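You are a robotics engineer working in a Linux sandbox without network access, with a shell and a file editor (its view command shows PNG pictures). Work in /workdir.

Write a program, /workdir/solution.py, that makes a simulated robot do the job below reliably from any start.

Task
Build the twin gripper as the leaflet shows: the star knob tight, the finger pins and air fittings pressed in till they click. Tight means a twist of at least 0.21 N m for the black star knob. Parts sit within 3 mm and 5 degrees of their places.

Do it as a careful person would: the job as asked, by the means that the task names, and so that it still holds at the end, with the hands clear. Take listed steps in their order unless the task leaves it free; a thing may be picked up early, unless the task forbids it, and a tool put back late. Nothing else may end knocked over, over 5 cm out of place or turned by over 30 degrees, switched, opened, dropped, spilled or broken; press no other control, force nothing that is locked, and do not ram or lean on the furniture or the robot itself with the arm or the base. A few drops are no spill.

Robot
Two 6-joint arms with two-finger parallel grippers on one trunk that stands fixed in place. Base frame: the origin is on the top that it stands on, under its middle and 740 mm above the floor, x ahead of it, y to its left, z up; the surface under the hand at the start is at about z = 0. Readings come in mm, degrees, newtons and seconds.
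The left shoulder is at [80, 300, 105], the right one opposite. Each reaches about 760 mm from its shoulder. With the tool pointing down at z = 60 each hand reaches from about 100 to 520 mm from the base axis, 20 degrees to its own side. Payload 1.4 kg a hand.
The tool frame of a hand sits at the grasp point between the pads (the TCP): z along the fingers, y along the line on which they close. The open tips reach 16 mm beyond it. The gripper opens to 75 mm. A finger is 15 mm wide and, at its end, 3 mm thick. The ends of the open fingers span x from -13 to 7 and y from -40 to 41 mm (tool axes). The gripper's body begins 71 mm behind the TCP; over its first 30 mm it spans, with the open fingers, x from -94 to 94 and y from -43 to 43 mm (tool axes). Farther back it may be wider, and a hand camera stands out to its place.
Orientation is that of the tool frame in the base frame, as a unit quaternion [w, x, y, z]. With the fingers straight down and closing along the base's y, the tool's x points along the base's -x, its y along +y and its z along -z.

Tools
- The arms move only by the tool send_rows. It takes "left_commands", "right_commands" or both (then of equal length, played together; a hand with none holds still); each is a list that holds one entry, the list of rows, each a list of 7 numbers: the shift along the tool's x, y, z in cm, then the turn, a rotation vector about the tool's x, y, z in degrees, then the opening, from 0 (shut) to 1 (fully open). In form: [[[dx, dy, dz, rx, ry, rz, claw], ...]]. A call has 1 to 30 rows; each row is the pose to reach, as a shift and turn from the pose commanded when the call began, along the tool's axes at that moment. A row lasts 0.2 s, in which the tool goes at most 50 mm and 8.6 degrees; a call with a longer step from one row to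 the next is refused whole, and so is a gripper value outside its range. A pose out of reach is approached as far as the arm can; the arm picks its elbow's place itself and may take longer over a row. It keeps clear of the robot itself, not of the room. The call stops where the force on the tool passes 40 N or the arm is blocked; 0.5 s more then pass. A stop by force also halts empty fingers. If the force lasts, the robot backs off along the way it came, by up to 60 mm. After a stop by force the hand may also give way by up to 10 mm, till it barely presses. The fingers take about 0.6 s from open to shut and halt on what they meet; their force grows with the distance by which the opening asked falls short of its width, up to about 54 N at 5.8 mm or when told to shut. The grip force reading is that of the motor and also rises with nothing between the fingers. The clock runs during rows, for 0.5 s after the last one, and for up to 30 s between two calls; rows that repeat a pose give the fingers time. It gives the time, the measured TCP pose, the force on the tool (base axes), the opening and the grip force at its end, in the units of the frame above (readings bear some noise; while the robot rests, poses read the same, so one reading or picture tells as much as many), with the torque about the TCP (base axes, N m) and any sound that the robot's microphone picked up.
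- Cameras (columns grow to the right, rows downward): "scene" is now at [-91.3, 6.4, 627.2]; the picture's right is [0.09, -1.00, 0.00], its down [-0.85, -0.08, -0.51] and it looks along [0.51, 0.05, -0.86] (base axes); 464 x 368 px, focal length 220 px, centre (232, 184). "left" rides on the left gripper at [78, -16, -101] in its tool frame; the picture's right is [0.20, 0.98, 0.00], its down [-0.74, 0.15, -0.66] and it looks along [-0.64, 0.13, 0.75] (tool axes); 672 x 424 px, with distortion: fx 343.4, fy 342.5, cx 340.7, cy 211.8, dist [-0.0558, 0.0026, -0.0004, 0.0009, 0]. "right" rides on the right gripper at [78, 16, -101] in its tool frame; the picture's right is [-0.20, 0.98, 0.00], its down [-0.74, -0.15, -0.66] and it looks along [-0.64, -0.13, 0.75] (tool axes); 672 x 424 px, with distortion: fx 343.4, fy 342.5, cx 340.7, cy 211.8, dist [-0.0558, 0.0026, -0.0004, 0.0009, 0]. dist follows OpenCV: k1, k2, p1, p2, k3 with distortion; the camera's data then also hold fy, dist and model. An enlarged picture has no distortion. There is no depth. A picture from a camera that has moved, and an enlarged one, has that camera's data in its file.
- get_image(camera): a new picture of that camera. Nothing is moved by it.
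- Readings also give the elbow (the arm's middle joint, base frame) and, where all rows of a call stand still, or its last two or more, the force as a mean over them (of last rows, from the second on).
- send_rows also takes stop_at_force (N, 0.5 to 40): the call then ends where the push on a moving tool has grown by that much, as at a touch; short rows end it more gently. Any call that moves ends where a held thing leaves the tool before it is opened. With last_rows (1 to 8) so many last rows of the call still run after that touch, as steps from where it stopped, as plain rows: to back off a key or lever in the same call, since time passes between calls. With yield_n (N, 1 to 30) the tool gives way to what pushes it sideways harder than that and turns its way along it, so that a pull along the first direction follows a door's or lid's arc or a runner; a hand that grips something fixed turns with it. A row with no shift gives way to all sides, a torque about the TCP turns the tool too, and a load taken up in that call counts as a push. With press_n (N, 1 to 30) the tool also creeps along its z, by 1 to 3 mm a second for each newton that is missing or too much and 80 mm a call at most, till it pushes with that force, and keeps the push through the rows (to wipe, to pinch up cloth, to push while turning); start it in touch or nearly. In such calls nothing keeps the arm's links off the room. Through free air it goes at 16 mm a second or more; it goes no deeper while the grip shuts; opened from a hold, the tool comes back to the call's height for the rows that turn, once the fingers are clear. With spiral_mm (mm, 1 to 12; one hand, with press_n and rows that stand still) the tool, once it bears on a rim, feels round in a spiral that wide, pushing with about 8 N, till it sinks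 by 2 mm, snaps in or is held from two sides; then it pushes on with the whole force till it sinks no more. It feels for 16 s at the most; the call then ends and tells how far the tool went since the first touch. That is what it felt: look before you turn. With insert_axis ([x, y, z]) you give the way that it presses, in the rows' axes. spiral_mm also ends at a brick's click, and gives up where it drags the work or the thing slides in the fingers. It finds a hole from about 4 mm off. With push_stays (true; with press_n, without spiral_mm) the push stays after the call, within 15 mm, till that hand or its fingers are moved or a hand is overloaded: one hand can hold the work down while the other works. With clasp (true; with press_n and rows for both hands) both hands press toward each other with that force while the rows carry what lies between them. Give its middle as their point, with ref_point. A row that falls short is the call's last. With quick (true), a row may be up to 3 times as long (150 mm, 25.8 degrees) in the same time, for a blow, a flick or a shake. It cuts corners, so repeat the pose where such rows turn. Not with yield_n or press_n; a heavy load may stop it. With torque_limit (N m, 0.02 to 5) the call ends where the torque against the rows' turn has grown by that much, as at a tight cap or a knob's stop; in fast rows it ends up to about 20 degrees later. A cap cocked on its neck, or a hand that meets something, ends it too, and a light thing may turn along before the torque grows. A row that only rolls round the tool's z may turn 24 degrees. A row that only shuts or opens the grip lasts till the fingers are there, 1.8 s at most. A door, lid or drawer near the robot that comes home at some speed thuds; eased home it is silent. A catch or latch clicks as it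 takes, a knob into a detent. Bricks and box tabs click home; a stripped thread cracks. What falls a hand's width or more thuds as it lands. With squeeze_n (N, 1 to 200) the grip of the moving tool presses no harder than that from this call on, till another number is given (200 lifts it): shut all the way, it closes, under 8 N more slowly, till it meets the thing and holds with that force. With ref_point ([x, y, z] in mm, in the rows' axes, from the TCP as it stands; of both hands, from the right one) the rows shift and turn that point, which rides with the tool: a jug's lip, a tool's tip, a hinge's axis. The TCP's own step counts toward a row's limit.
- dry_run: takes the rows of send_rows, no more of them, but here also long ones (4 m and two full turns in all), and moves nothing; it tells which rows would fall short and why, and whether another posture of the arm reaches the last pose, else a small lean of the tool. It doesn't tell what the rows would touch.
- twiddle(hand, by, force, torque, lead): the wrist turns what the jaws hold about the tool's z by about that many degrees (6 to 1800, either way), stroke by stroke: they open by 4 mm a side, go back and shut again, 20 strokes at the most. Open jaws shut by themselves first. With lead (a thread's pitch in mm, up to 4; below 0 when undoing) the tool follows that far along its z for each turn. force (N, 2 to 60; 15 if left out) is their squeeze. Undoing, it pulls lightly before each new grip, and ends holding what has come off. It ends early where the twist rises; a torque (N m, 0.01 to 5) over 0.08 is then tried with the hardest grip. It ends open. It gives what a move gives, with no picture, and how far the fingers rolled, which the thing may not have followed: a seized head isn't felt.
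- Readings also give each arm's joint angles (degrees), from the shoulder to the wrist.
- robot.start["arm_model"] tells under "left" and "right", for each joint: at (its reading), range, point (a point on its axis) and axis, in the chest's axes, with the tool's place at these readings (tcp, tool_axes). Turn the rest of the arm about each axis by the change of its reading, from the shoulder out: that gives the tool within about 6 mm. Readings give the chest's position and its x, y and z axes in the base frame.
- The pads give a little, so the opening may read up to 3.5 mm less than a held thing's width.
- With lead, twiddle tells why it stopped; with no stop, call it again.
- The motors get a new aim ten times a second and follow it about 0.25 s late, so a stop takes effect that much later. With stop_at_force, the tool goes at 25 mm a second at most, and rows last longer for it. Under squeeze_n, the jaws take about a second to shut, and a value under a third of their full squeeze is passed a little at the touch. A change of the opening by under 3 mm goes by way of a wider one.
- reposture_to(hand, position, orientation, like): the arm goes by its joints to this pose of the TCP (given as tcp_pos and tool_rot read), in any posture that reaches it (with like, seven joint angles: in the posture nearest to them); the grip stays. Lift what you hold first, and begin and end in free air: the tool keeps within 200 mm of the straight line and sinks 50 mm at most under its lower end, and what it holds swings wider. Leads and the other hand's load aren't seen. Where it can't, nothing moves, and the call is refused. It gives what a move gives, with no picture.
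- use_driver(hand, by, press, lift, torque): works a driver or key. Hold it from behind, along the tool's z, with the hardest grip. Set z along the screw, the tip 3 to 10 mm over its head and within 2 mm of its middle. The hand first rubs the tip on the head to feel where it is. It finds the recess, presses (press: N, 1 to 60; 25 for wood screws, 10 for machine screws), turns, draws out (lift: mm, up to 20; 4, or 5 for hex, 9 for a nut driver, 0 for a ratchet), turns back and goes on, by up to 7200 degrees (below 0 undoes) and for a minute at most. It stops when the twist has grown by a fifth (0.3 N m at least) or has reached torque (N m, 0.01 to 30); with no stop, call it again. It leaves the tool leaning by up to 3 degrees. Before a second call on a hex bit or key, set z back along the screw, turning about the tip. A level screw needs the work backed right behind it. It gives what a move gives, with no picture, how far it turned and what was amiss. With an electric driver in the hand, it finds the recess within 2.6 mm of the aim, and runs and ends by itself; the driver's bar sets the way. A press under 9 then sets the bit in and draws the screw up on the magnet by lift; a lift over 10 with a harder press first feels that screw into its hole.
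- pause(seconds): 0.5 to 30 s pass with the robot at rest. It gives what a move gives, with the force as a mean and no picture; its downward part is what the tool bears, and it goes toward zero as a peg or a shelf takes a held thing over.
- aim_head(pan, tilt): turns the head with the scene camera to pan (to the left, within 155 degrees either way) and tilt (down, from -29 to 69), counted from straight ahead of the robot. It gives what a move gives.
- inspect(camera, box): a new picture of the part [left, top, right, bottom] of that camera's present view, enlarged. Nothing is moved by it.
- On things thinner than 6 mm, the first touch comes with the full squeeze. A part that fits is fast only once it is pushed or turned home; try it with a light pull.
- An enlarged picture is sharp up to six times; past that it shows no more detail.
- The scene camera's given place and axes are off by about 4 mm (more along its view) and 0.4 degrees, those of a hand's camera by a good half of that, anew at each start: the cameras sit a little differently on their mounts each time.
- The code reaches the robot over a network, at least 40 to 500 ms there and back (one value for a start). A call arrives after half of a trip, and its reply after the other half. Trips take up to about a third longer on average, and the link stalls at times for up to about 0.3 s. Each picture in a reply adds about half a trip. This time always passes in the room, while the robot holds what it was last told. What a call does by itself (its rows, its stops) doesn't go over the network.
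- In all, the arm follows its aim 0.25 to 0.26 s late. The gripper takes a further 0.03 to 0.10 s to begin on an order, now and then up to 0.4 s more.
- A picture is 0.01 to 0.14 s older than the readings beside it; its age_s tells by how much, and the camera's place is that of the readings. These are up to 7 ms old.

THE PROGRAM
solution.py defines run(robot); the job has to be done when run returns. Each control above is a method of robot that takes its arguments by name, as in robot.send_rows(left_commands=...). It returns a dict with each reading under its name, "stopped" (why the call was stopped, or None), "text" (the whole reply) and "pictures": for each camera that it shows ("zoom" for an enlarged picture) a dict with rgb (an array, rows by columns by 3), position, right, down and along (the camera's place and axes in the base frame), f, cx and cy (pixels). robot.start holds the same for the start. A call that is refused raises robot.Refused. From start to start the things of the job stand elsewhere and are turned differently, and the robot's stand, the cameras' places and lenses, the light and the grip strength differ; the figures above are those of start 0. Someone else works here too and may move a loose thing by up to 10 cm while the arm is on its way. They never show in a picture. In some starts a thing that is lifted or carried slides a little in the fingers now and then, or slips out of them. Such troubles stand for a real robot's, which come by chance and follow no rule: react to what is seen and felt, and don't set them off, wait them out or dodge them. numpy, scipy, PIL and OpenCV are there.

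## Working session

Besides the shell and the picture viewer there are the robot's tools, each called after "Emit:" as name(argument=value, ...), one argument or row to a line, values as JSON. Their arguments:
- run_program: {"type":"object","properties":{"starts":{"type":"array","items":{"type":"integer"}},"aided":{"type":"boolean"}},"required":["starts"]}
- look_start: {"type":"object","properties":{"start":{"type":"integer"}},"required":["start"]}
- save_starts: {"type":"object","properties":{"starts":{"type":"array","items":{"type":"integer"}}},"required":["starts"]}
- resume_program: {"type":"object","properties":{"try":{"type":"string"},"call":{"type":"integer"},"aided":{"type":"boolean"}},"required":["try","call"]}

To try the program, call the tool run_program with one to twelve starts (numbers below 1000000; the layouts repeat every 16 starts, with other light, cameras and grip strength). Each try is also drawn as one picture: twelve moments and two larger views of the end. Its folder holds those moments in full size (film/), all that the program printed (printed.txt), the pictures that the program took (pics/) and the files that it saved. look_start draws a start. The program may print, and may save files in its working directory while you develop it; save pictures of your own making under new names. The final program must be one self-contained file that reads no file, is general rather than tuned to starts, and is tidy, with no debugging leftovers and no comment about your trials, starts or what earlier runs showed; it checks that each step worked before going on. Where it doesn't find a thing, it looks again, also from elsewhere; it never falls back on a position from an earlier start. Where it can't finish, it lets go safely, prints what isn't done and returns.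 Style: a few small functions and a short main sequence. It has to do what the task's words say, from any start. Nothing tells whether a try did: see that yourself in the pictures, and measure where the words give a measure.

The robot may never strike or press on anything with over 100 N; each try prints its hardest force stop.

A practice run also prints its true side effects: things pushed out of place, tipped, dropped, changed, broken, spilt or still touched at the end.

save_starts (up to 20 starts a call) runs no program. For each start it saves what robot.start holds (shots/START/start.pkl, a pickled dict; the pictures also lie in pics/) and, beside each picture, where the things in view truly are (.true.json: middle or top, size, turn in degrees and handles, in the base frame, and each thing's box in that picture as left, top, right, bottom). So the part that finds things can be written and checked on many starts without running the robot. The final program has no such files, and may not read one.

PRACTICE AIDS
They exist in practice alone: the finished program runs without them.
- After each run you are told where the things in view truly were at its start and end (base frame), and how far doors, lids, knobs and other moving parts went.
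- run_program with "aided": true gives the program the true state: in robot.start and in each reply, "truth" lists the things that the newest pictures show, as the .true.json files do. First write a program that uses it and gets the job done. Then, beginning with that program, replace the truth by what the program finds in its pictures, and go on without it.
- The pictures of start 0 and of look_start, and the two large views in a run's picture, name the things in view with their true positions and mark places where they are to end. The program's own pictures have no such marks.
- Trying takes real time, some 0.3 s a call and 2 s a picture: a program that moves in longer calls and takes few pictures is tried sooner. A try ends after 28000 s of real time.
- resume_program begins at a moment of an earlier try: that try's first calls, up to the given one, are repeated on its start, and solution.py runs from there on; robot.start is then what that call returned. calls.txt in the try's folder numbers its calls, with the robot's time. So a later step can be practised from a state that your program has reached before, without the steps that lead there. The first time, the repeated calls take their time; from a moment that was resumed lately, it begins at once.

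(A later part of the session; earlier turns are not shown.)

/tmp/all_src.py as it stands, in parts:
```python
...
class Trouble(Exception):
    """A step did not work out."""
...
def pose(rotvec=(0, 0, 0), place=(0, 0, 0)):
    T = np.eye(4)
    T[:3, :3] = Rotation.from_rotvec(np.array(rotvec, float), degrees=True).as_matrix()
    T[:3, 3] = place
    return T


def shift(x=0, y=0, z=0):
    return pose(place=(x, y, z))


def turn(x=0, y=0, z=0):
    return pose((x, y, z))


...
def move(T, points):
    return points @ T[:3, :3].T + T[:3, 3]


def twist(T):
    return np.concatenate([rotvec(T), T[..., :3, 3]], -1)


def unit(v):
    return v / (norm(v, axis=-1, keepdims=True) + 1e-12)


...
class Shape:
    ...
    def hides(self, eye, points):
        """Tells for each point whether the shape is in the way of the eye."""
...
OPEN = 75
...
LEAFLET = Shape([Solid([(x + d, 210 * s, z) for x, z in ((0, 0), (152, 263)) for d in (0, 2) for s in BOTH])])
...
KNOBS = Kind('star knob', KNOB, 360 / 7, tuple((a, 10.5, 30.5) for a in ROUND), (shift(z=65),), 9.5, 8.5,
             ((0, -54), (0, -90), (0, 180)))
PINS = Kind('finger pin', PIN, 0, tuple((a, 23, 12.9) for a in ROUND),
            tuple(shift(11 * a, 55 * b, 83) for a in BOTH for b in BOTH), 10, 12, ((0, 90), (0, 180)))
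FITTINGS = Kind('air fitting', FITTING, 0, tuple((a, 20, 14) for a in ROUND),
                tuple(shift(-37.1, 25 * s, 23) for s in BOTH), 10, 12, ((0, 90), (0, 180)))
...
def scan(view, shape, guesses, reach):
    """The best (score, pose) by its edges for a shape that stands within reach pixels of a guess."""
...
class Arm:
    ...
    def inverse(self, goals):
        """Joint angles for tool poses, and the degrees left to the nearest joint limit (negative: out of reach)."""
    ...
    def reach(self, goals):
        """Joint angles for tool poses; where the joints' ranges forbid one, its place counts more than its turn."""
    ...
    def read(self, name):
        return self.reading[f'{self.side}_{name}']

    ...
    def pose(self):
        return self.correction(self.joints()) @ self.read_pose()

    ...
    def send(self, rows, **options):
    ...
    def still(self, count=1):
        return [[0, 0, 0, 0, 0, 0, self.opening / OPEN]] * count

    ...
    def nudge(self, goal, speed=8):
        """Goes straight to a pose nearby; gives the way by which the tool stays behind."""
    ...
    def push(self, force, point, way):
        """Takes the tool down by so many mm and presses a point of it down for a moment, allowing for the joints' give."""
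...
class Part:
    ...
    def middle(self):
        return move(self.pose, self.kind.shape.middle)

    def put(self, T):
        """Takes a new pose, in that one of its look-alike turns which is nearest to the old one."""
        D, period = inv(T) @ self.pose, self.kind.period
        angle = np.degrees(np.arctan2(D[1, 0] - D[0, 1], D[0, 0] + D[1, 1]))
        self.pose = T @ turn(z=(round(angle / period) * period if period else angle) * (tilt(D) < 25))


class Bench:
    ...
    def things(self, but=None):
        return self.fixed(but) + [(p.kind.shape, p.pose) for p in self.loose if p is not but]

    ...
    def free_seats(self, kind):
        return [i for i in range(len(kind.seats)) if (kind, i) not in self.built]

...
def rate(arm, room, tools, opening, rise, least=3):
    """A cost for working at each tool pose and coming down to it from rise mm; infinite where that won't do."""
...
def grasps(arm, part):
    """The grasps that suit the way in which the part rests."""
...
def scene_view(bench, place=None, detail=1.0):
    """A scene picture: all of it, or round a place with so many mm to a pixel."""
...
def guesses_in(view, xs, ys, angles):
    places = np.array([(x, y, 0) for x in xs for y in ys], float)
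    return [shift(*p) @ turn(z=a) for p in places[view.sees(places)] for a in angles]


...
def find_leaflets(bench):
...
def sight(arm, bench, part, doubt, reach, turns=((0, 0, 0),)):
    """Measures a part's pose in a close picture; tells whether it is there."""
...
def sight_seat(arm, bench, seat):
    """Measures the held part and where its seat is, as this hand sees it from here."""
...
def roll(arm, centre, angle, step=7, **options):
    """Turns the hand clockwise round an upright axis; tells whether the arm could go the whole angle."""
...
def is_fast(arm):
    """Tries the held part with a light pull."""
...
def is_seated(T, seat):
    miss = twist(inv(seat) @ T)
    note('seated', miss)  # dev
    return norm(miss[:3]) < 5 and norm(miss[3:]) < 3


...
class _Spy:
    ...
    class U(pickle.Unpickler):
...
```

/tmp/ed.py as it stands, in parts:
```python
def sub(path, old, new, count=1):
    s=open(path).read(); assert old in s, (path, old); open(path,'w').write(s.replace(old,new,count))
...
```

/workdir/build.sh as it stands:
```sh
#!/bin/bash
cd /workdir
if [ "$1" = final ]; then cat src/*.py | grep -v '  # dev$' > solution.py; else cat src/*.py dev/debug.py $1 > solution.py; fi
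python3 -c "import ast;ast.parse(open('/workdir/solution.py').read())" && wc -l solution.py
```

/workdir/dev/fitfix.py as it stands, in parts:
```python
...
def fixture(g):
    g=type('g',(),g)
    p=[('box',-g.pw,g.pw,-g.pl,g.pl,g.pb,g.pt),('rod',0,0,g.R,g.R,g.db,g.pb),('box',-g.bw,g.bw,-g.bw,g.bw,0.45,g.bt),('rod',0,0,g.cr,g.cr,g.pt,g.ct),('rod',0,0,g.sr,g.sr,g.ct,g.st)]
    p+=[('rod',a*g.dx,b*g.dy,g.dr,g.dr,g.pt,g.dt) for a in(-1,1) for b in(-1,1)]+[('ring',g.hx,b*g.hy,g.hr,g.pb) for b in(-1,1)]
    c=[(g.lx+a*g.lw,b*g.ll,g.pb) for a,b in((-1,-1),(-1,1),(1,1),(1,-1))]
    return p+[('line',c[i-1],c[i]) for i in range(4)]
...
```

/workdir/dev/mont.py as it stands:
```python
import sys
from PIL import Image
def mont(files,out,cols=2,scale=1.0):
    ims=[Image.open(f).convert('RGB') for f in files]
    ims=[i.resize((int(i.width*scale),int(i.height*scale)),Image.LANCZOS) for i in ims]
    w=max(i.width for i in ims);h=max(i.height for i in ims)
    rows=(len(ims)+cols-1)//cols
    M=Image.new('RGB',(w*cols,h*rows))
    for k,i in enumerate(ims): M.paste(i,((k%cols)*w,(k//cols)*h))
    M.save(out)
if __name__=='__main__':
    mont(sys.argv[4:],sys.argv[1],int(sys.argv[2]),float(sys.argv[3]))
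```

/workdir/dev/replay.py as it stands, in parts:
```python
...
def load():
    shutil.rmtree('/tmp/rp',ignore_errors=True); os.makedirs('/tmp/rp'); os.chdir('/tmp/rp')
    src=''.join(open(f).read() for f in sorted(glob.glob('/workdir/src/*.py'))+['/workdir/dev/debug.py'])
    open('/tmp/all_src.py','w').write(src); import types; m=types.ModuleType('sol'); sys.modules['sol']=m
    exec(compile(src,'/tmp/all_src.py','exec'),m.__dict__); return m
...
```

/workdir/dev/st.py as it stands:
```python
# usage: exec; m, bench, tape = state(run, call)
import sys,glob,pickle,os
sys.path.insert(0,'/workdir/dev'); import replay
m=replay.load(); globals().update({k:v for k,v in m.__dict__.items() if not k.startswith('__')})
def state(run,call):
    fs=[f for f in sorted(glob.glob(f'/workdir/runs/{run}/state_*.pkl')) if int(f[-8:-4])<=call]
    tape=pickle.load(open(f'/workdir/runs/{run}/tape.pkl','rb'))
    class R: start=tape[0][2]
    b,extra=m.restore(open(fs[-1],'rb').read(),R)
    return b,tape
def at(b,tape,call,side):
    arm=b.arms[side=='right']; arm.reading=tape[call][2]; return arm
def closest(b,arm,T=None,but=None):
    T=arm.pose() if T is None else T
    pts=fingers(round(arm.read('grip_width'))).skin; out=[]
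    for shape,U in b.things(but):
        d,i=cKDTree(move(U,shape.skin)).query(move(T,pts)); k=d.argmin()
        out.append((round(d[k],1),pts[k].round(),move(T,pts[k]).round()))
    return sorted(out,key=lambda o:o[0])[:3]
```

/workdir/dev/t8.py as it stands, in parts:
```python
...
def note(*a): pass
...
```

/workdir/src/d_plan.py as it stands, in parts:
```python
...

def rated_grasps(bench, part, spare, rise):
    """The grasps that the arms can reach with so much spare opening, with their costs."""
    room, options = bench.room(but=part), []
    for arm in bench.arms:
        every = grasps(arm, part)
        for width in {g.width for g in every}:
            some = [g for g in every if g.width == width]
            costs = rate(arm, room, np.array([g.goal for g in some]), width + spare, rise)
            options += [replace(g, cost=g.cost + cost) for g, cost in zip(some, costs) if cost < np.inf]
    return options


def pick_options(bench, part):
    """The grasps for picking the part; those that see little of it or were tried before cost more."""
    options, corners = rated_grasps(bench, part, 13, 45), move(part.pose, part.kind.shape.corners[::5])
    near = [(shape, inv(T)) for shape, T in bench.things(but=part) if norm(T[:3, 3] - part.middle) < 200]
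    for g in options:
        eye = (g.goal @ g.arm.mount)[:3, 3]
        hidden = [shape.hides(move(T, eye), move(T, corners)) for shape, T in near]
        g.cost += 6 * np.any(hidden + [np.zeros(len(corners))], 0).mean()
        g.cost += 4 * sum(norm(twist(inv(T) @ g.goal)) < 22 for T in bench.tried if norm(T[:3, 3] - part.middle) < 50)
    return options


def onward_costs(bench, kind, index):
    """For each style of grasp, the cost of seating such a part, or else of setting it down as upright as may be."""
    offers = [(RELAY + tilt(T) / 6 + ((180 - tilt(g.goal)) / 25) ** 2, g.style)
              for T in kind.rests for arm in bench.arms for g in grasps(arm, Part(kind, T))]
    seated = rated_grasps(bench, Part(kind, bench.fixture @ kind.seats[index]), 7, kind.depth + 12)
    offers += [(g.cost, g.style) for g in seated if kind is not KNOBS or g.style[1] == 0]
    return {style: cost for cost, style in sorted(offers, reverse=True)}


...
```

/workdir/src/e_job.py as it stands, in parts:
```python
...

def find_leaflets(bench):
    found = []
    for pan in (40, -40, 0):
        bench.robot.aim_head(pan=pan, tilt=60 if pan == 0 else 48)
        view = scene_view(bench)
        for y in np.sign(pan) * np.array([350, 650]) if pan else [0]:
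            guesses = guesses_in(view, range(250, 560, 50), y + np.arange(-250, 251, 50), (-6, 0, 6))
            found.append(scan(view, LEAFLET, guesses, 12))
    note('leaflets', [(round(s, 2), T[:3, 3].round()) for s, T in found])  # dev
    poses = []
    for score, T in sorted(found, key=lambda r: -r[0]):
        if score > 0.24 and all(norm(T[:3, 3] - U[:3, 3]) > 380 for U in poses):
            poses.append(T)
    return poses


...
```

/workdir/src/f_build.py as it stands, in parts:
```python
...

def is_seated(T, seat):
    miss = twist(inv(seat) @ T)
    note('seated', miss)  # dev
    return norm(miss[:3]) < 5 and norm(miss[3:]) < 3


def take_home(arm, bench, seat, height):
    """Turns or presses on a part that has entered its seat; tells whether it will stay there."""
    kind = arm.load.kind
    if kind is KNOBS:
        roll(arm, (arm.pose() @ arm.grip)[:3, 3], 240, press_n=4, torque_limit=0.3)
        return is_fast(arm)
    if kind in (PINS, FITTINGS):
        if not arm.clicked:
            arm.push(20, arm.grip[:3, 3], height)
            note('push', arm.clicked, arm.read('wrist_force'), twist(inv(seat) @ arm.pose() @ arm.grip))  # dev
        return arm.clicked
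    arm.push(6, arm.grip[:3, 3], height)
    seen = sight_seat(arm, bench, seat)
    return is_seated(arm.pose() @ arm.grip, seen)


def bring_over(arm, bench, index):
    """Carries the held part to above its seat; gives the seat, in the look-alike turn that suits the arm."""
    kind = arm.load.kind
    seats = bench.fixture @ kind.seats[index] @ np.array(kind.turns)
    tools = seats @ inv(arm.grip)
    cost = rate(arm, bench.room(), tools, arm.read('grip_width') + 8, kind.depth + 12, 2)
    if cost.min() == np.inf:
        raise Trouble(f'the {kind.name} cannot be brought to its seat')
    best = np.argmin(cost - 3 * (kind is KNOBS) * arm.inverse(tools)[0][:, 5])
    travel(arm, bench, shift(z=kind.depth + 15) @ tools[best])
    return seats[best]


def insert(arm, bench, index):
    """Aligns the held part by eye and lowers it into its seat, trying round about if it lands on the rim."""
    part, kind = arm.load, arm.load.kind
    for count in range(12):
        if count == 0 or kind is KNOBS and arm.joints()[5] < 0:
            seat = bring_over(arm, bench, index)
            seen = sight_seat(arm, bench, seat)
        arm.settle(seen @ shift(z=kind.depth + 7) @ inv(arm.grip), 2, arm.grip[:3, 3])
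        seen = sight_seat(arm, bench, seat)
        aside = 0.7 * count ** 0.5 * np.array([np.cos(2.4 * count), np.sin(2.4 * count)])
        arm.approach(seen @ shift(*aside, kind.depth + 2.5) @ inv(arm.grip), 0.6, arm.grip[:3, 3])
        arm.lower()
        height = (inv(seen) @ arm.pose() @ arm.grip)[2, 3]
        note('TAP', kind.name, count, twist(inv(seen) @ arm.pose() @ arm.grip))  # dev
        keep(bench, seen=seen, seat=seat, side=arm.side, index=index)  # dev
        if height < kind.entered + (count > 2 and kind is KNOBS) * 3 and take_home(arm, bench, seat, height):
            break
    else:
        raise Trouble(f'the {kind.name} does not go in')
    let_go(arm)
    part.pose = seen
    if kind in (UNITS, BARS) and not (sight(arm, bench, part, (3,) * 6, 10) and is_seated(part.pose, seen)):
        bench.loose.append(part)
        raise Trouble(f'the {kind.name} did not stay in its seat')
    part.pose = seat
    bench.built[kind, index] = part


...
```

View /tmp/m.png

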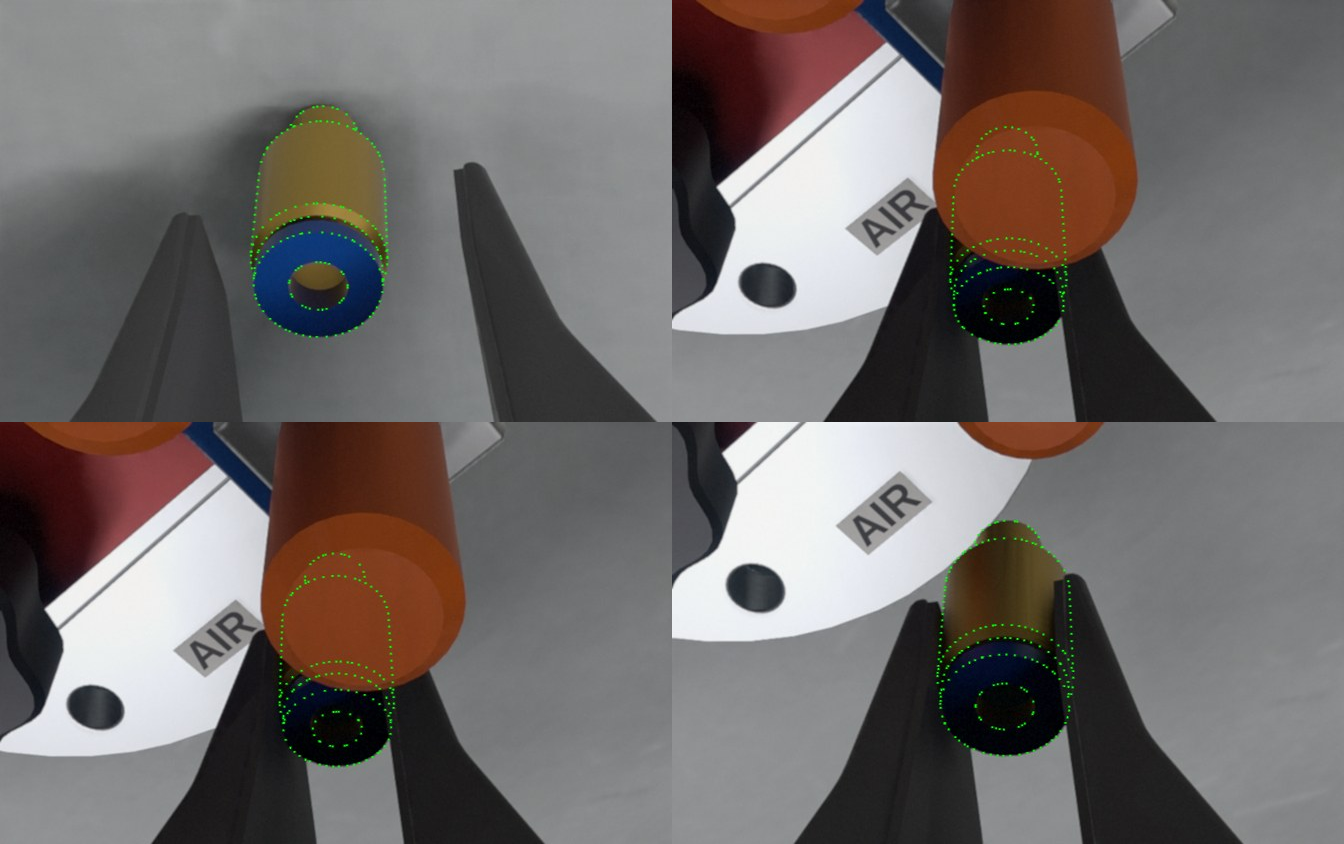

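```bash
cd /workdir; cat dev/ed.py; python3 - <<'E'
exec(open('dev/ed.py').read())
sub(J,'''def find_leaflets(bench):
    found = []
    for pan in (40, -40, 0):
        bench.robot.aim_head(pan=pan, tilt=60 if pan == 0 else 48)
        view = scene_view(bench)
        for y in np.sign(pan) * np.array([350, 650]) if pan else [0]:
            guesses = guesses_in(view, range(250, 560, 50), y + np.arange(-250, 251, 50), (-6, 0, 6))
            found.append(scan(view, LEAFLET, guesses, 12))
    note('leaflets', [(round(s, 2), T[:3, 3].round()) for s, T in found])  # dev
    poses = []
    for score, T in sorted(found, key=lambda r: -r[0]):
        if score > 0.24 and all(norm(T[:3, 3] - U[:3, 3]) > 380 for U in poses):
            poses.append(T)
    return poses
''','''def find_leaflets(bench):
    """The poses of the leaflets that stand at this work place and at those to its left and right."""
    found = []
    for pan, down, y in ((40, 48, 720), (-40, 48, -720), (0, 60, 0)):
        bench.robot.aim_head(pan=pan, tilt=down)
        view = scene_view(bench)
        found.append(scan(view, LEAFLET, guesses_in(view, range(250, 560, 50), range(y - 250, y + 251, 50), (-6, 0, 6)), 12))
    note('leaflets', [(round(s, 2), T[:3, 3].round()) for s, T in found])  # dev
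    return [T for score, T in found if score > 0.24]
''')
sub(D,'''def rated_grasps(bench, part, spare, rise):
    """The grasps that the arms can reach with so much spare opening, with their costs."""
    room, options = bench.room(but=part), []
    for arm in bench.arms:
        every = grasps(arm, part)
        for width in {g.width for g in every}:
            some = [g for g in every if g.width == width]
            costs = rate(arm, room, np.array([g.goal for g in some]), width + spare, rise)
            options += [replace(g, cost=g.cost + cost) for g, cost in zip(some, costs) if cost < np.inf]
    return options


def pick_options(bench, part):
    """The grasps for picking the part; those that see little of it or were tried before cost more."""
    options, corners = rated_grasps(bench, part, 13, 45), move(part.pose, part.kind.shape.corners[::5])
    near = [(shape, inv(T)) for shape, T in bench.things(but=part) if norm(T[:3, 3] - part.middle) < 200]
    for g in options:
        eye = (g.goal @ g.arm.mount)[:3, 3]
        hidden = [shape.hides(move(T, eye), move(T, corners)) for shape, T in near]
        g.cost += 6 * np.any(hidden + [np.zeros(len(corners))], 0).mean()
        g.cost += 4 * sum(norm(twist(inv(T) @ g.goal)) < 22 for T in bench.tried if norm(T[:3, 3] - part.middle) < 50)
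    return options
''','''def shade(bench, part, camera, raised):
    """A cost for the share of a part that other things hide from the camera, with both raised by so much."""
    points = move(shift(z=raised) @ np.array(part.pose), part.kind.shape.corners[::5])
    eye, hidden = camera[:3, 3] + (0, 0, raised), np.zeros(len(points), bool)
    for shape, T in bench.things(but=part):
        if norm(T[:3, 3] - part.middle) < 150:
            hidden |= shape.hides(move(inv(T), eye), move(inv(T), points))
    return 10 * hidden.mean()


def rated_grasps(bench, part, spare, rise, raised):
    """The grasps that the arms can reach with so much spare opening, with their costs."""
    room, options = bench.room(but=part), []
    for arm in bench.arms:
        every = grasps(arm, part)
        for width in {g.width for g in every}:
            some = [g for g in every if g.width == width]
            costs = rate(arm, room, np.array([g.goal for g in some]), width + spare, rise)
            options += [replace(g, cost=g.cost + cost + shade(bench, part, g.goal @ arm.mount, raised))
                        for g, cost in zip(some, costs) if cost < np.inf]
    return options


def pick_options(bench, part):
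    """The grasps for picking the part; those that were tried before cost more."""
    tried = [T for T in bench.tried if norm(T[:3, 3] - part.middle) < 50]
    return [replace(g, cost=g.cost + 4 * sum(norm(twist(inv(T) @ g.goal)) < 22 for T in tried))
            for g in rated_grasps(bench, part, 13, 45, 0)]
''')
sub(D,"shift(z=raised) @ np.array(part.pose)","shift(z=raised) @ part.pose")
sub(D,"7, kind.depth + 12)\n    offers +=","7, kind.depth + 12, kind.depth + 7)\n    offers +=")
sub(F,'''    best = np.argmin(cost - 3 * (kind is KNOBS) * arm.inverse(tools)[0][:, 5])
''','''    cost += [shade(bench, Part(kind, seats[0]), T @ arm.mount, kind.depth + 7) for T in tools]
    best = np.argmin(cost - 3 * (kind is KNOBS) * arm.inverse(tools)[0][:, 5])
''')
sub(F,'''def is_seated(T, seat):
    miss = twist(inv(seat) @ T)
    note('seated', miss)  # dev
    return norm(miss[:3]) < 5 and norm(miss[3:]) < 3


def take_home(arm, bench, seat, height):
    """Turns or presses on a part that has entered its seat; tells whether it will stay there."""
    kind = arm.load.kind
    if kind is KNOBS:
        roll(arm, (arm.pose() @ arm.grip)[:3, 3], 240, press_n=4, torque_limit=0.3)
        return is_fast(arm)
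    if kind in (PINS, FITTINGS):
        if not arm.clicked:
            arm.push(20, arm.grip[:3, 3], height)
            note('push', arm.clicked, arm.read('wrist_force'), twist(inv(seat) @ arm.pose() @ arm.grip))  # dev
        return arm.clicked
    arm.push(6, arm.grip[:3, 3], height)
    seen = sight_seat(arm, bench, seat)
    return is_seated(arm.pose() @ arm.grip, seen)
''','''def is_seated(arm, bench, part):
    """Looks whether a part that was let go stands where it was put."""
    seat = part.pose
    seen, miss = sight(arm, bench, part, (3,) * 6, 10), twist(inv(seat) @ part.pose)
    note('seated', miss)  # dev
    return seen and norm(miss[:3]) < 6 and norm(miss[3:]) < 4.5


def take_home(arm, height):
    """Turns or presses on a part that has entered its seat; tells whether it will stay there."""
    kind, snaps = arm.load.kind, arm.load.kind in (PINS, FITTINGS)
    if kind is KNOBS:
        roll(arm, (arm.pose() @ arm.grip)[:3, 3], 240, press_n=4, torque_limit=0.3)
        return is_fast(arm)
    if not (snaps and arm.clicked):
        arm.push(20 if snaps else 5, arm.grip[:3, 3], height)
        note('push', arm.clicked, arm.read('wrist_force'))  # dev
    return arm.clicked or not snaps
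''')
sub(F,"take_home(arm, bench, seat, height):\n            break","take_home(arm, height):\n            break")
sub(F,"not (sight(arm, bench, part, (3,) * 6, 10) and is_seated(part.pose, seen)):","not is_seated(arm, bench, part):")
E
cat dev/t8.py; grep -n "rated_grasps\|is_seated" -r dev/*.py
```

```text
def sub(path, old, new, count=1):
    s=open(path).read(); assert old in s, (path, old); open(path,'w').write(s.replace(old,new,count))
def between_(path, a, b, new):
    s=open(path).read(); i=s.index(a); j=s.index(b,i) if b else len(s); open(path,'w').write(s[:i]+new+s[j:])
A,B,C,D,J,F=('/workdir/src/'+n+'.py' for n in ('a_geo','b_vis','c_arm','d_plan','e_job','f_build'))
exec(open('/workdir/dev/lib.py').read())
import sys
def note(*a): pass
FX=pickle.load(open('/workdir/dev/fix16.pkl','rb'))
def bench_of(s):
    st,P=survey_log(s); F=FX[s]
    class R:
        start=st
        def dry_run(**k): return {'text':'every row'}
    b=Bench(R); b.fixture=shift(F[0,3],F[1,3])
    V=lambda p,bl=():View(p,shift(z=-F[2,3])@camera_pose(p),bl)
    q,LF=scan(V(P['all']),LEAFLET,[shift(x,y)@turn(z=a) for x in(370,430,490) for y in range(-200,300,50) for a in(-6,0,6)],12)
    b.furniture+=[(LEAFLET,LF),(HOLDERS[0],b.fixture@shift(40,-205)),(HOLDERS[1],b.fixture@shift(-55,-185))]
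    t=time.time()
    b.update([V(P[f't{i}'],b.things()) for i in range(6)]); b.t=time.time()-t
    return b
if __name__=='__main__':
  for s in map(int,sys.argv[1:]):
    b=bench_of(s); o=[]; t=time.time()
    o.append('FALLEN '+str([p.kind.name for p in b.loose if tilt(p.pose)>20]) if any(tilt(p.pose)>20 for p in b.loose) else '')
    for p in [p for p in b.loose if norm(p.middle-b.fixture[:3,3])<220]:
        l=min([g.cost for g in pick_options(b.ahead(p.kind),p)],default=np.inf)
        if l>6: o.append('ahead %s(%.0f,%.0f) now %.1f later %.1f'%(p.kind.name[-3:],*(p.middle-b.fixture[:3,3])[:2],min([g.cost for g in pick_options(b,p)],default=np.inf),l))
    for k in KINDS:
        while b.free_seats(k):
            try: g,i=choose(b,k)
            except Trouble as e:
                o.append(str(e)); i=b.free_seats(k)[0]; b.built[k,i]=Part(k,b.fixture@k.seats[i]); continue
            p=g.part; b.loose.remove(p)
            if i is None:
                o.append(f"RELAY {p.kind.name[-3:]} {g.style[0][0]}{g.style[1]}({p.middle[0]:.0f},{p.middle[1]:.0f}) {g.cost:.1f}"); i=b.free_seats(k)[0]
            else: o.append(f"{k.name[-3:]} {g.style[0][0]}{g.style[1]}:{g.cost:.1f}+{onward_costs(b,k,i)[g.style]:.1f}")
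            b.built[k,i]=Part(k,b.fixture@k.seats[i])
    print(s,' | '.join(o),round(b.t),round(time.time()-t),flush=True)
```

```bash
cd /workdir; cat > dev/drop.py <<'E'


# ---- dev only: lets a part of each kind fall once, to practise the recovery
_pick, _DROPPED = pick, set()
def pick(bench, grasp):
    _pick(bench, grasp)
    arm, kind = grasp.arm, grasp.part.kind
    rng = np.random.default_rng(int(abs(grasp.part.middle[0]) * 1000) % 100000)
    if kind in _DROPPED or len(bench.free_seats(kind)) > 1 and rng.random() < 0.5: return
    _DROPPED.add(kind)
    h, a, t = rng.uniform(0, 45), rng.uniform(0, 6.28), rng.uniform(-25, 25)
    arm.nudge(shift(z=h) @ arm.pose() @ turn(y=t * 0.5, x=t * 0.5), 12)
    way = unit((bench.fixture[:3, 3] - arm.pose()[:3, 3]) * (1, 1, 0)) @ turn(z=rng.uniform(60, 300))[:3, :3]
    rows = arm.rows(arm.reach([shift(*way * d) @ arm.pose() for d in (8, 20, 32, 40)]))
    for r in rows: r[6] = min(1, (arm.read('grip_width') + 12) / OPEN)
    arm.send(rows); arm.send(arm.still(3))
    note('DROP', kind.name, h, t, arm.pose()[:3, 3])
    raise Trouble('dropped on purpose')
E
./build.sh dev/drop.py
```

```text
1517 solution.py
```

Emit:
run_program(
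  starts=[47,48,50,52],
)

```text
start 47: the program ran to its end; ended at 1539 s after 1219 calls; force stops 0; side effects: none; picture: runs/029_start47/film.png
truly, at the start (base frame, mm): blue gripper unit middle [262.0, 156.0, 25.0], turned -89.0 degrees; blue gripper unit middle [129.0, 51.0, 25.0], turned 115.0 degrees; red clamp bar middle [405.0, 187.0, 6.0], turned -71.0 degrees; orange finger pin middle [298.0, -290.0, 19.0], turned -60.0 degrees; orange finger pin middle [441.0, -78.0, 19.0], turned -169.0 degrees; orange finger pin middle [307.0, -346.0, 19.0], turned 37.0 degrees; orange finger pin middle [386.0, -180.0, 19.0], turned 127.0 degrees; black star knob middle [161.0, 205.0, 10.0], turned -42.0 degrees; yellow lamp unit middle [235.0, -390.0, 19.0], turned -90.0 degrees; green lens middle [320.0, -475.0, 19.0], turned -90.0 degrees; leaflet middle [566.0, -81.0, 133.0], turned -90.0 degrees; white top cap middle [225.0, -475.0, 9.0], turned -90.0 degrees; red lamp unit middle [325.0, -560.0, 19.0], turned -90.0 degrees; black terminal base middle [230.0, -560.0, 15.0], turned -90.0 degrees; scrap tray middle [235.0, 580.0, 14.0], turned -90.0 degrees; leaflet middle [549.0, -680.0, 133.0], turned -90.0 degrees
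truly, at the end (base frame, mm): blue gripper unit middle [280.0, -29.0, 67.0], turned 90.0 degrees; blue gripper unit middle [280.0, 69.0, 67.0], turned -90.0 degrees; red clamp bar middle [280.0, 21.0, 60.0], turned 90.0 degrees; orange finger pin middle [298.0, -290.0, 19.0], turned -60.0 degrees; orange finger pin middle [307.0, -346.0, 19.0], turned 37.0 degrees; orange finger pin middle [386.0, -180.0, 19.0], turned 127.0 degrees; black star knob middle [134.0, 241.0, 10.0], turned 97.0 degrees; brass air fitting middle [145.0, -178.0, 15.0], turned 104.0 degrees; yellow lamp unit middle [235.0, -390.0, 19.0], turned -90.0 degrees; white top cap middle [225.0, -475.0, 9.0], turned -90.0 degrees; green lens middle [320.0, -475.0, 19.0], turned -90.0 degrees; black terminal base middle [230.0, -560.0, 15.0], turned -90.0 degrees; red lamp unit middle [325.0, -560.0, 19.0], turned -90.0 degrees; scrap tray middle [235.0, 580.0, 14.0], turned -90.0 degrees; leaflet middle [449.0, 740.0, 133.0], turned -90.0 degrees; leaflet middle [549.0, -680.0, 133.0], turned -90.0 degrees
Trouble: dropped on purpose.
Trouble: the gripper unit is not where it was.
Trouble: dropped on purpose.
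Trouble: dropped on purpose.
Trouble: the star knob has gone.
Trouble: the star knob has gone.
Trouble: the star knob has gone.
Trouble: the star knob cannot be reached.
Trouble: the star knob cannot be reached.
Trouble: the star knob cannot be reached.
Trouble: the star knob cannot be reached.
Trouble: the star knob cannot be reached.
Trouble: the star knob cannot be reached.
Trouble: the star knob cannot be reached.
Trouble: the star knob cannot be reached.
Not done: 1 x star knob, 4 x finger pin, 2 x air fitting, tightening the star knob

start 48: the program ran to its end; ended at 2183 s after 916 calls; force stops 0; side effects: none; picture: runs/029_start48/film.png
truly, at the start (base frame, mm): blue gripper unit middle [265.0, 334.0, 25.0], turned 36.0 degrees; blue gripper unit middle [186.0, 198.0, 25.0], turned 143.0 degrees; red clamp bar middle [389.0, -52.0, 6.0], turned -66.0 degrees; black star knob middle [409.0, 53.0, 10.0], turned -87.0 degrees; green lens middle [320.0, -425.0, 19.0], turned -90.0 degrees; yellow lamp unit middle [235.0, -340.0, 19.0], turned -90.0 degrees; red lamp unit middle [325.0, -510.0, 19.0], turned -90.0 degrees; leaflet middle [550.0, -56.0, 133.0], turned -93.0 degrees; black terminal base middle [230.0, -510.0, 15.0], turned -90.0 degrees; leaflet middle [549.0, -630.0, 133.0], turned -90.0 degrees; scrap tray middle [235.0, 630.0, 14.0], turned -90.0 degrees
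truly, at the end (base frame, mm): blue gripper unit middle [280.0, 21.0, 67.0], turned 91.0 degrees; blue gripper unit middle [280.0, 119.0, 67.0], turned -90.0 degrees; red clamp bar middle [281.0, 70.0, 60.0], turned -90.0 degrees; orange finger pin middle [155.0, -224.0, 19.0], turned -74.0 degrees; black star knob middle [430.0, 111.0, 10.0], turned 35.0 degrees; white top cap middle [225.0, -425.0, 9.0], turned -90.0 degrees; green lens middle [320.0, -425.0, 19.0], turned -90.0 degrees; black terminal base middle [230.0, -510.0, 15.0], turned -90.0 degrees; yellow lamp unit middle [235.0, -340.0, 19.0], turned -90.0 degrees; red lamp unit middle [325.0, -510.0, 19.0], turned -90.0 degrees; leaflet middle [549.0, -630.0, 133.0], turned -90.0 degrees; leaflet middle [449.0, 790.0, 133.0], turned -90.0 degrees
Trouble: dropped on purpose.
Trouble: dropped on purpose.
Trouble: the gripper unit was not seen in the fingers.
Trouble: the right hand is held back.
Trouble: the right hand is held back.
Trouble: the right hand is held back.
Trouble: the right hand is held back.
Trouble: the right hand is held back.
Trouble: the fixture was not seen.
Trouble: dropped on purpose.
Trouble: dropped on purpose.
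Trouble: the star knob has gone.
Trouble: the star knob has gone.
Trouble: the star knob has gone.
Trouble: the star knob has gone.
Trouble: the star knob has gone.
Trouble: the star knob has gone.
Trouble: the star knob has gone.
Trouble: the star knob has gone.
Trouble: the star knob has gone.
Trouble: the star knob has gone.
Trouble: the star knob has gone.
Not done: 1 x star knob, 4 x finger pin, 2 x air fitting, tightening the star knob

start 50: the program ran to its end; ended at 2799 s after 1595 calls; force stops 0; side effects: none; picture: runs/029_start50/film.png
truly, at the start (base frame, mm): blue gripper unit middle [396.0, 69.0, 25.0], turned -156.0 degrees; red clamp bar middle [256.0, 237.0, 6.0], turned -72.0 degrees; orange finger pin middle [256.0, -241.0, 19.0], turned -71.0 degrees; orange finger pin middle [283.0, -316.0, 19.0], turned 18.0 degrees; orange finger pin middle [137.0, -89.0, 19.0], turned 158.0 degrees; orange finger pin middle [190.0, 104.0, 19.0], turned 54.0 degrees; black star knob middle [210.0, 158.0, 10.0], turned 177.0 degrees; brass air fitting middle [380.0, -140.0, 15.0], turned 175.0 degrees; brass air fitting middle [389.0, -56.0, 15.0], turned 64.0 degrees; green lens middle [320.0, -425.0, 19.0], turned -90.0 degrees; yellow lamp unit middle [235.0, -340.0, 19.0], turned -90.0 degrees; red lamp unit middle [325.0, -510.0, 19.0], turned -90.0 degrees; black terminal base middle [230.0, -510.0, 15.0], turned -90.0 degrees; leaflet middle [561.0, -41.0, 133.0], turned -97.0 degrees; leaflet middle [549.0, -630.0, 133.0], turned -90.0 degrees; scrap tray middle [235.0, 630.0, 14.0], turned -90.0 degrees
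truly, at the end (base frame, mm): blue gripper unit middle [280.0, 21.0, 67.0], turned 90.0 degrees; blue gripper unit middle [280.0, 119.0, 67.0], turned -90.0 degrees; red clamp bar middle [281.0, 70.0, 59.0], turned -91.0 degrees; orange finger pin middle [292.0, 14.0, 102.0], turned 91.0 degrees; orange finger pin middle [291.0, 125.0, 102.0], turned -10.0 degrees; orange finger pin middle [269.0, 125.0, 102.0], turned -128.0 degrees; orange finger pin middle [269.0, 15.0, 102.0], turned 113.0 degrees; black star knob middle [280.0, 70.0, 75.0], turned 56.0 degrees; brass air fitting middle [243.0, 95.0, 37.0], turned -140.0 degrees; brass air fitting middle [243.0, 45.0, 37.0], turned -106.0 degrees; white top cap middle [225.0, -425.0, 9.0], turned -90.0 degrees; green lens middle [320.0, -425.0, 19.0], turned -90.0 degrees; black terminal base middle [230.0, -510.0, 15.0], turned -90.0 degrees; yellow lamp unit middle [235.0, -340.0, 19.0], turned -90.0 degrees; red lamp unit middle [323.0, -510.0, 19.0], turned -89.0 degrees; scrap tray middle [235.0, 630.0, 14.0], turned -90.0 degrees
Trouble: the left arm was stopped in row 4 (left hand): the arm was blocked (arm near the robot's body); the commanded pose is now the measured one.
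Trouble: the gripper unit is not where it was.
Trouble: dropped on purpose.
Trouble: the clamp bar has gone.
Trouble: dropped on purpose.
Trouble: the star knob has gone.
Trouble: the star knob has gone.
Trouble: the star knob has gone.
Trouble: the star knob has gone.
Trouble: the star knob has gone.
Trouble: the star knob has gone.
Trouble: the star knob has gone.
Trouble: the star knob is not where it was.
Trouble: the star knob does not go in.
Trouble: dropped on purpose.
Trouble: dropped on purpose.
Trouble: the right hand is held back.
The twin gripper is built.

start 52: the program ran to its end; ended at 499 s after 268 calls; force stops 0; side effects: none; picture: runs/029_start52/film.png
truly, at the start (base frame, mm): blue gripper unit middle [302.0, 74.0, 25.0], turned -105.0 degrees; blue gripper unit middle [274.0, 149.0, 25.0], turned 132.0 degrees; red clamp bar middle [403.0, -105.0, 6.0], turned -26.0 degrees; black star knob middle [98.0, 33.0, 10.0], turned 26.0 degrees; leaflet middle [573.0, -102.0, 133.0], turned -85.0 degrees; green lens middle [320.0, -525.0, 19.0], turned -90.0 degrees; scrap tray middle [235.0, 530.0, 14.0], turned -90.0 degrees; white top cap middle [225.0, -525.0, 9.0], turned -90.0 degrees; red lamp unit middle [325.0, -610.0, 19.0], turned -90.0 degrees; black terminal base middle [230.0, -610.0, 15.0], turned -90.0 degrees; leaflet middle [449.0, 690.0, 133.0], turned -90.0 degrees
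truly, at the end (base frame, mm): blue gripper unit middle [280.0, -80.0, 67.0], turned 90.0 degrees; blue gripper unit middle [280.0, 19.0, 67.0], turned -90.0 degrees; red clamp bar middle [408.0, -96.0, 12.0], turned -53.0 degrees; orange finger pin middle [150.0, -23.0, 19.0], turned 91.0 degrees; orange finger pin middle [164.0, -100.0, 19.0], turned 40.0 degrees; black star knob middle [98.0, 33.0, 10.0], turned 26.0 degrees; yellow lamp unit middle [235.0, -440.0, 19.0], turned -90.0 degrees; scrap tray middle [235.0, 530.0, 14.0], turned -90.0 degrees; white top cap middle [225.0, -525.0, 9.0], turned -90.0 degrees; green lens middle [320.0, -525.0, 19.0], turned -90.0 degrees; black terminal base middle [230.0, -610.0, 15.0], turned -90.0 degrees; red lamp unit middle [325.0, -610.0, 19.0], turned -90.0 degrees; leaflet middle [449.0, 690.0, 133.0], turned -90.0 degrees; leaflet middle [549.0, -730.0, 133.0], turned -90.0 degrees
Trouble: dropped on purpose.
Trouble: dropped on purpose.
Trouble: the clamp bar cannot be reached.
Trouble: the clamp bar cannot be reached.
Trouble: the clamp bar cannot be reached.
Trouble: the clamp bar cannot be reached.
Trouble: the clamp bar cannot be reached.
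Trouble: the clamp bar cannot be reached.
Trouble: the clamp bar cannot be reached.
Trouble: the clamp bar cannot be reached.
Trouble: the clamp bar cannot be reached.
Trouble: the clamp bar cannot be reached.
Trouble: the clamp bar cannot be reached.
Not done: 1 x clamp bar, 1 x star knob, 4 x finger pin, 2 x air fitting, tightening the star knob
```

```bash
cd /workdir; for r in 47 48 50; do echo == $r; grep -A16 "DROP star" runs/029_start$r/notes.txt | grep -v -E " settle | dry | travel " | sed -e 's/  */ /g' | cut -c1-200;  grep -m1 -B6 "knob has gone" runs/029_start$r/notes.txt | grep -v -E " settle | dry | travel " | sed -e 's/  */ /g' | cut -c1-200; done
```

```text
== 47
 416 DROP star knob 10.23 7.22 [192.59 203.14 98.91]
 416 TROUBLE dropped on purpose
 432 loose knob 131,239,10 s0.81 t180; pin 384,-184,18 s0.92 t0; pin 296,-295,18 s0.91 t0; pin 304,-351,18 s0.90 t0; pin 439,-81,18 s0.89 t0; ting 141,-181,15 s0.87 t0; ting 389,1,15 s0.77 t0
 436 PLAN star knob None right ('right', -130, 0) 4.05 [131.24 238.83 10.18]
 440 loose knob 131,239,10 s0.81 t180; pin 384,-184,18 s0.92 t0; pin 296,-295,18 s0.91 t0; pin 304,-351,18 s0.90 t0; pin 439,-81,18 s0.89 t0; ting 141,-181,15 s0.87 t0; ting 389,1,15 s0.77 t0
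 440 shot 44 glance
 442 > send_rows {} ["right hand out of reach, approached as far as the arm can: row 6 (row 6: the arm would meet the robot's body; short by 6.0 mm and 0.0 degrees)"] F [-1.2, 0.1, 0.9] w 42.80 t 894.
 443 sight star knob 0.32 0.70 [-1.5 -2.05 -9.78 3.81 2.36 -3.75]
 443 shot 45 sight
 443 TROUBLE the star knob has gone
 440 shot 44 glance
 442 > send_rows {} ["right hand out of reach, approached as far as the arm can: row 6 (row 6: the arm would meet the robot's body; short by 6.0 mm and 0.0 degrees)"] F [-1.2, 0.1, 0.9] w 42.80 t 894.
 443 sight star knob 0.32 0.70 [-1.5 -2.05 -9.78 3.81 2.36 -3.75]
 443 shot 45 sight
 443 TROUBLE the star knob has gone
== 48
 660 DROP star knob 3.22 14.70 [408.71 15.95 84.39]
 660 TROUBLE dropped on purpose
 676 loose knob 428,111,10 s0.71 t180; pin 273,-15,18 s0.91 t0; pin 263,156,6 s0.89 t90; pin 181,83,18 s0.88 t0; pin 152,-225,18 s0.87 t0; ting 166,23,15 s0.80 t0; ting 202,75,7 s0.66 t90
 679 PLAN star knob None left ('left', -130, 0) 4.20 [427.57 111.19 10.49]
 682 loose knob 428,111,10 s0.71 t180; pin 273,-15,18 s0.91 t0; pin 263,156,6 s0.89 t90; pin 181,83,18 s0.88 t0; pin 152,-225,18 s0.87 t0; ting 166,23,15 s0.80 t0; ting 202,75,7 s0.66 t90
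 682 shot 83 glance
 685 sight star knob 0.40 0.69 [-0.19 -0.02 2.12 0.93 5.28 -0.78]
 685 shot 84 sight
 685 TROUBLE the star knob has gone
 699 loose knob 427,109,11 s0.73 t180; pin 272,-17,18 s0.91 t0; pin 151,-227,18 s0.91 t0; pin 262,154,6 s0.90 t90; pin 181,81,18 s0.87 t0; ting 166,21,15 s0.80 t0; ting 202,73,7 s0.65 t90
 682 loose knob 428,111,10 s0.71 t180; pin 273,-15,18 s0.91 t0; pin 263,156,6 s0.89 t90; pin 181,83,18 s0.88 t0; pin 152,-225,18 s0.87 t0; ting 166,23,15 s0.80 t0; ting 202,75,7 s0.66 t90
 682 shot 83 glance
 685 sight star knob 0.40 0.69 [-0.19 -0.02 2.12 0.93 5.28 -0.78]
 685 shot 84 sight
 685 TROUBLE the star knob has gone
== 50
 537 DROP star knob 34.35 -7.35 [173.54 155.53 116.36]
 537 TROUBLE dropped on purpose
 538 > send_rows {} ['stops so far: 1'] F [0.2, 0.8, 0.3] w 21.00 t 876.00
 539 > send_rows {} ['stops so far: 1'] F [-0.6, 1.1, -0.8] w 21.00 t 877.40
 540 > send_rows {} ['stops so far: 1'] F [2.2, 0.0, 0.2] w 21.00 t 883.00
 541 > send_rows {} ['stops so far: 1'] F [0.1, -1.1, -0.7] w 21.00 t 886.60
 542 > send_rows {} ['stops so far: 1'] F [1.0, -4.4, -1.9] w 21.00 t 890.20
 543 > send_rows {} ['stops so far: 1'] F [-0.6, 0.8, -1.6] w 32.20 t 893.90
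 544 > send_rows {} ['stops so far: 1'] F [0.8, 2.1, -1.8] w 32.20 t 897.60
 552 loose knob 229,162,13 s0.68 t54; pin 192,105,18 s0.91 t0; pin 285,-317,18 s0.90 t0; pin 139,-88,18 s0.89 t0; pin 258,-241,18 s0.88 t0; ting 382,-140,15 s0.88 t0; ting 392,-56,15 s0.82 t0
 553 > send_rows {} ['stops so far: 1'] F [0.0, -0.1, 0.6] w 21.00 t 935.10
 554 > send_rows {} ['stops so far: 1'] F [0.0, -0.4, 0.3] w 32.20 t 940.20
 555 PLAN star knob None right ('right', -10, 0) 4.04 [229.45 161.66 13.35]
 556 > send_rows {} ['stops so far: 1'] F [0.1, -1.3, 0.9] w 43.20 t 944.50
 560 > send_rows {} ['stops so far: 1'] F [-1.1, 0.7, 1.2] w 43.20 t 956.30
 561 > send_rows {} ['stops so far: 1'] F [0.2, 1.5, -0.6] w 43.20 t 958.00
 562 sight star knob 0.12 0.47 [-3.01 -2.18 -4.39 0.15 -2.3 2.13]
 562 shot 72 sight
 562 TROUBLE the star knob has gone
```

```bash
cd /workdir/runs; python3 ../dev/mont.py /tmp/m.png 3 0.75 029_start47/v044_glance.jpg 029_start48/v083_glance.jpg 029_start50/v071_glance.jpg 029_start47/v045_sight.jpg 029_start48/v084_sight.jpg 029_start50/v072_sight.jpg; grep -E "sight star|PLAN star|TAP star|pull|spots" 029_start50/notes.txt | sed -e 's/  */ /g' | cut -c1-130
```

```text
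 136 spots ['4.0 385,168 t0', '3.5 340,211 t0', '4.6 384,165 t0', '3.9 384,210 t0', '3.7 384,255 t0', '3.4 340,256 t0', '3.8 340,2
 232 spots ['3.5 344,205 t0', '3.1 114,75 t0', '2.0 169,34 t0', '3.5 390,294 t0', '3.6 115,29 t0', '1.7 390,306 t0', '3.9 391,295 
 523 PLAN star knob 0 left ('left', 0, 0) 1.72 [214.03 159.14 10.02]
 530 sight star knob 0.69 0.65 [ 0.52 0.36 -0.36 1.4 0.14 0.6 ]
 555 PLAN star knob None right ('right', -10, 0) 4.04 [229.45 161.66 13.35]
 562 sight star knob 0.12 0.47 [-3.01 -2.18 -4.39 0.15 -2.3 2.13]
 580 PLAN star knob None left ('left', 35, 0) 4.57 [233.24 162.9 13.09]
 587 sight star knob 0.25 0.57 [ 0.45 3.91 0.49 -0.17 0.89 3.68]
 605 PLAN star knob None right ('right', -10, 0) 7.59 [230.85 161.26 13.01]
 611 sight star knob 0.16 0.39 [-0.49 -0.45 -0.95 -0.01 -1.99 1.09]
 631 PLAN star knob None right ('right', -10, 0) 12.34 [229.53 161.62 13.27]
 637 sight star knob 0.11 0.16 [-1.71 -0.4 -2.58 -2.15 -0.27 -3.36]
 655 PLAN star knob None left ('left', 40, 0) 8.85 [233.04 162.91 13.1 ]
 661 sight star knob 0.23 0.48 [ 0.98 2.94 -1.06 0.24 0.11 3.09]
 679 PLAN star knob None left ('left', 40, 0) 12.36 [231.56 162.39 13.07]
 685 sight star knob 0.24 0.50 [-2.62 2.46 0.02 2.07 -1.02 1.19]
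 703 PLAN star knob None right ('right', -10, 0) 16.29 [229.67 161.32 13.32]
 709 sight star knob 0.12 0.47 [-5.99 -1.64 -5.7 0.58 -4.03 1.32]
 727 PLAN star knob None left ('left', -80, 0) 5.42 [233.41 163.18 13.15]
 732 sight star knob 0.62 0.64 [ 5.25 10.97 -14.91 -1.15 1.68 1.14]
 779 spots ['35.2 262,214 t54', '35.7 305,260 t54', '35.4 304,262 t54', '35.1 349,262 t54', '34.9 433,202 t54', '34.8 439,217 t54'
 799 PLAN star knob None left ('left', -30, 0) 1.55 [434.87 210.06 13.08]
 805 PLAN star knob 0 right ('right', 0, 0) 4.73 [434.9 212.15 13.69]
 812 sight star knob 0.66 0.70 [-10.49 7.62 5.02 -3.65 -2.67 3.81]
 840 TAP star knob 0 [ 0.33 -0.28 -0.04 1.34 0.61 5.95]
 841 pull 3.40 [-0.5, -0.1, -0.7]
 856 TAP star knob 1 [0.27 0.18 0.22 0.45 0.14 6.19]
 857 pull 2.11 [-2.0, -2.5, -1.7]
 871 TAP star knob 2 [ 0.52 0.28 -0.03 -0.11 -0.62 5.79]
 872 pull 6.23 [-1.0, -0.2, -0.1]
 886 TAP star knob 3 [ 0.29 0.54 0.03 -0.11 -0.34 6.24]
 887 pull 1.48 [0.0, 0.1, -0.4]
 900 TAP star knob 4 [ 0.18 -0.07 0.05 -0.6 -0.59 6. ]
 901 pull 3.22 [-0.8, 0.5, -2.1]
 914 TAP star knob 5 [ 0.34 0.78 0.09 0.27 -0.28 6.04]
 915 pull 1.80 [-0.8, -0.7, -0.3]
 927 TAP star knob 6 [ 0.3 -0.25 0.03 -0.66 1. 9.14]
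 928 pull 1.58 [-0.4, -0.2, 0.1]
 941 TAP star knob 7 [ 0.19 0.21 0.12 -1.53 -1.86 10.15]
 942 pull 4.00 [0.2, 0.3, -0.4]
 958 TAP star knob 8 [0.23 0.14 0.05 0.87 0.28 8.29]
 959 pull 0.09 [-0.5, -1.7, -0.2]
 969 TAP star knob 9 [ 0.29 0.34 0.04 -2.54 0.89 9. ]
 970 pull -0.01 [-0.5, -0.4, 0.2]
 980 TAP star knob 10 [-0.08 0.35 0.21 0.15 -1.91 8.07]
 981 pull 1.92 [-1.3, -1.2, -0.6]
 996 TAP star knob 11 [ 0.61 0.36 -0.2 1.33 2.8 9.55]
 997 pull 1.01 [-1.0, -0.2, -0.5]
1101 spots ['2.5 165,30 t0', '0.8 120,74 t0', '0.9 120,75 t0', '2.7 165,30 t0', '0.7 120,29 t0', '2.4 165,-16 t0', '3.6 165,-15 t0
1118 PLAN star knob 0 left ('left', 0, 0) 0.09 [120. 30. 10.]
1123 sight star knob 0.66 0.48 [ 0.73 -0.09 0.59 -0.54 -1.74 1.87]
1144 TAP star knob 0 [ 0.7 -0.32 0.04 1.58 1.7 6.65]
1147 pull 10.75 [-0.7, 1.1, -2.0]
1156 sight star knob 0.67 0.77 [ -0.7 -0.06 -13.38 -1.73 0.25 6.49]
1165 sight star knob 0.64 0.65 [ -0.36 0.22 -25.85 -0.32 0.51 -0.38]
1173 sight star knob 0.62 0.61 [ 0.48 -0.18 -28.99 0.27 0.36 -0.57]
1182 sight star knob 0.64 0.67 [ -0.3 0.45 -27.11 0.42 -0.41 -0.81]
1192 sight star knob 0.60 0.64 [-0.2 -0.16 24. -0.13 0.02 -0.71]
1202 sight star knob 0.60 0.64 [ 0.22 0.16 -26.9 0.04 0.31 -0.81]
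1211 sight star knob 0.64 0.58 [-0.55 -0.19 23.63 -0.07 -0.13 -0.37]
1219 sight star knob 0.55 0.69 [ 0.45 0.29 -28.97 0.16 0.09 -1. ]
1227 sight star knob 0.58 0.61 [-0.28 0.03 24.02 -0.22 -0.28 -0.51]
1544 spots ['10.2 169,135 t90', '11.1 157,43 t90', '10.4 268,218 t90', '11.6 180,120 t90', '10.7 315,214 t90', '10.3 390,180 t90',
```

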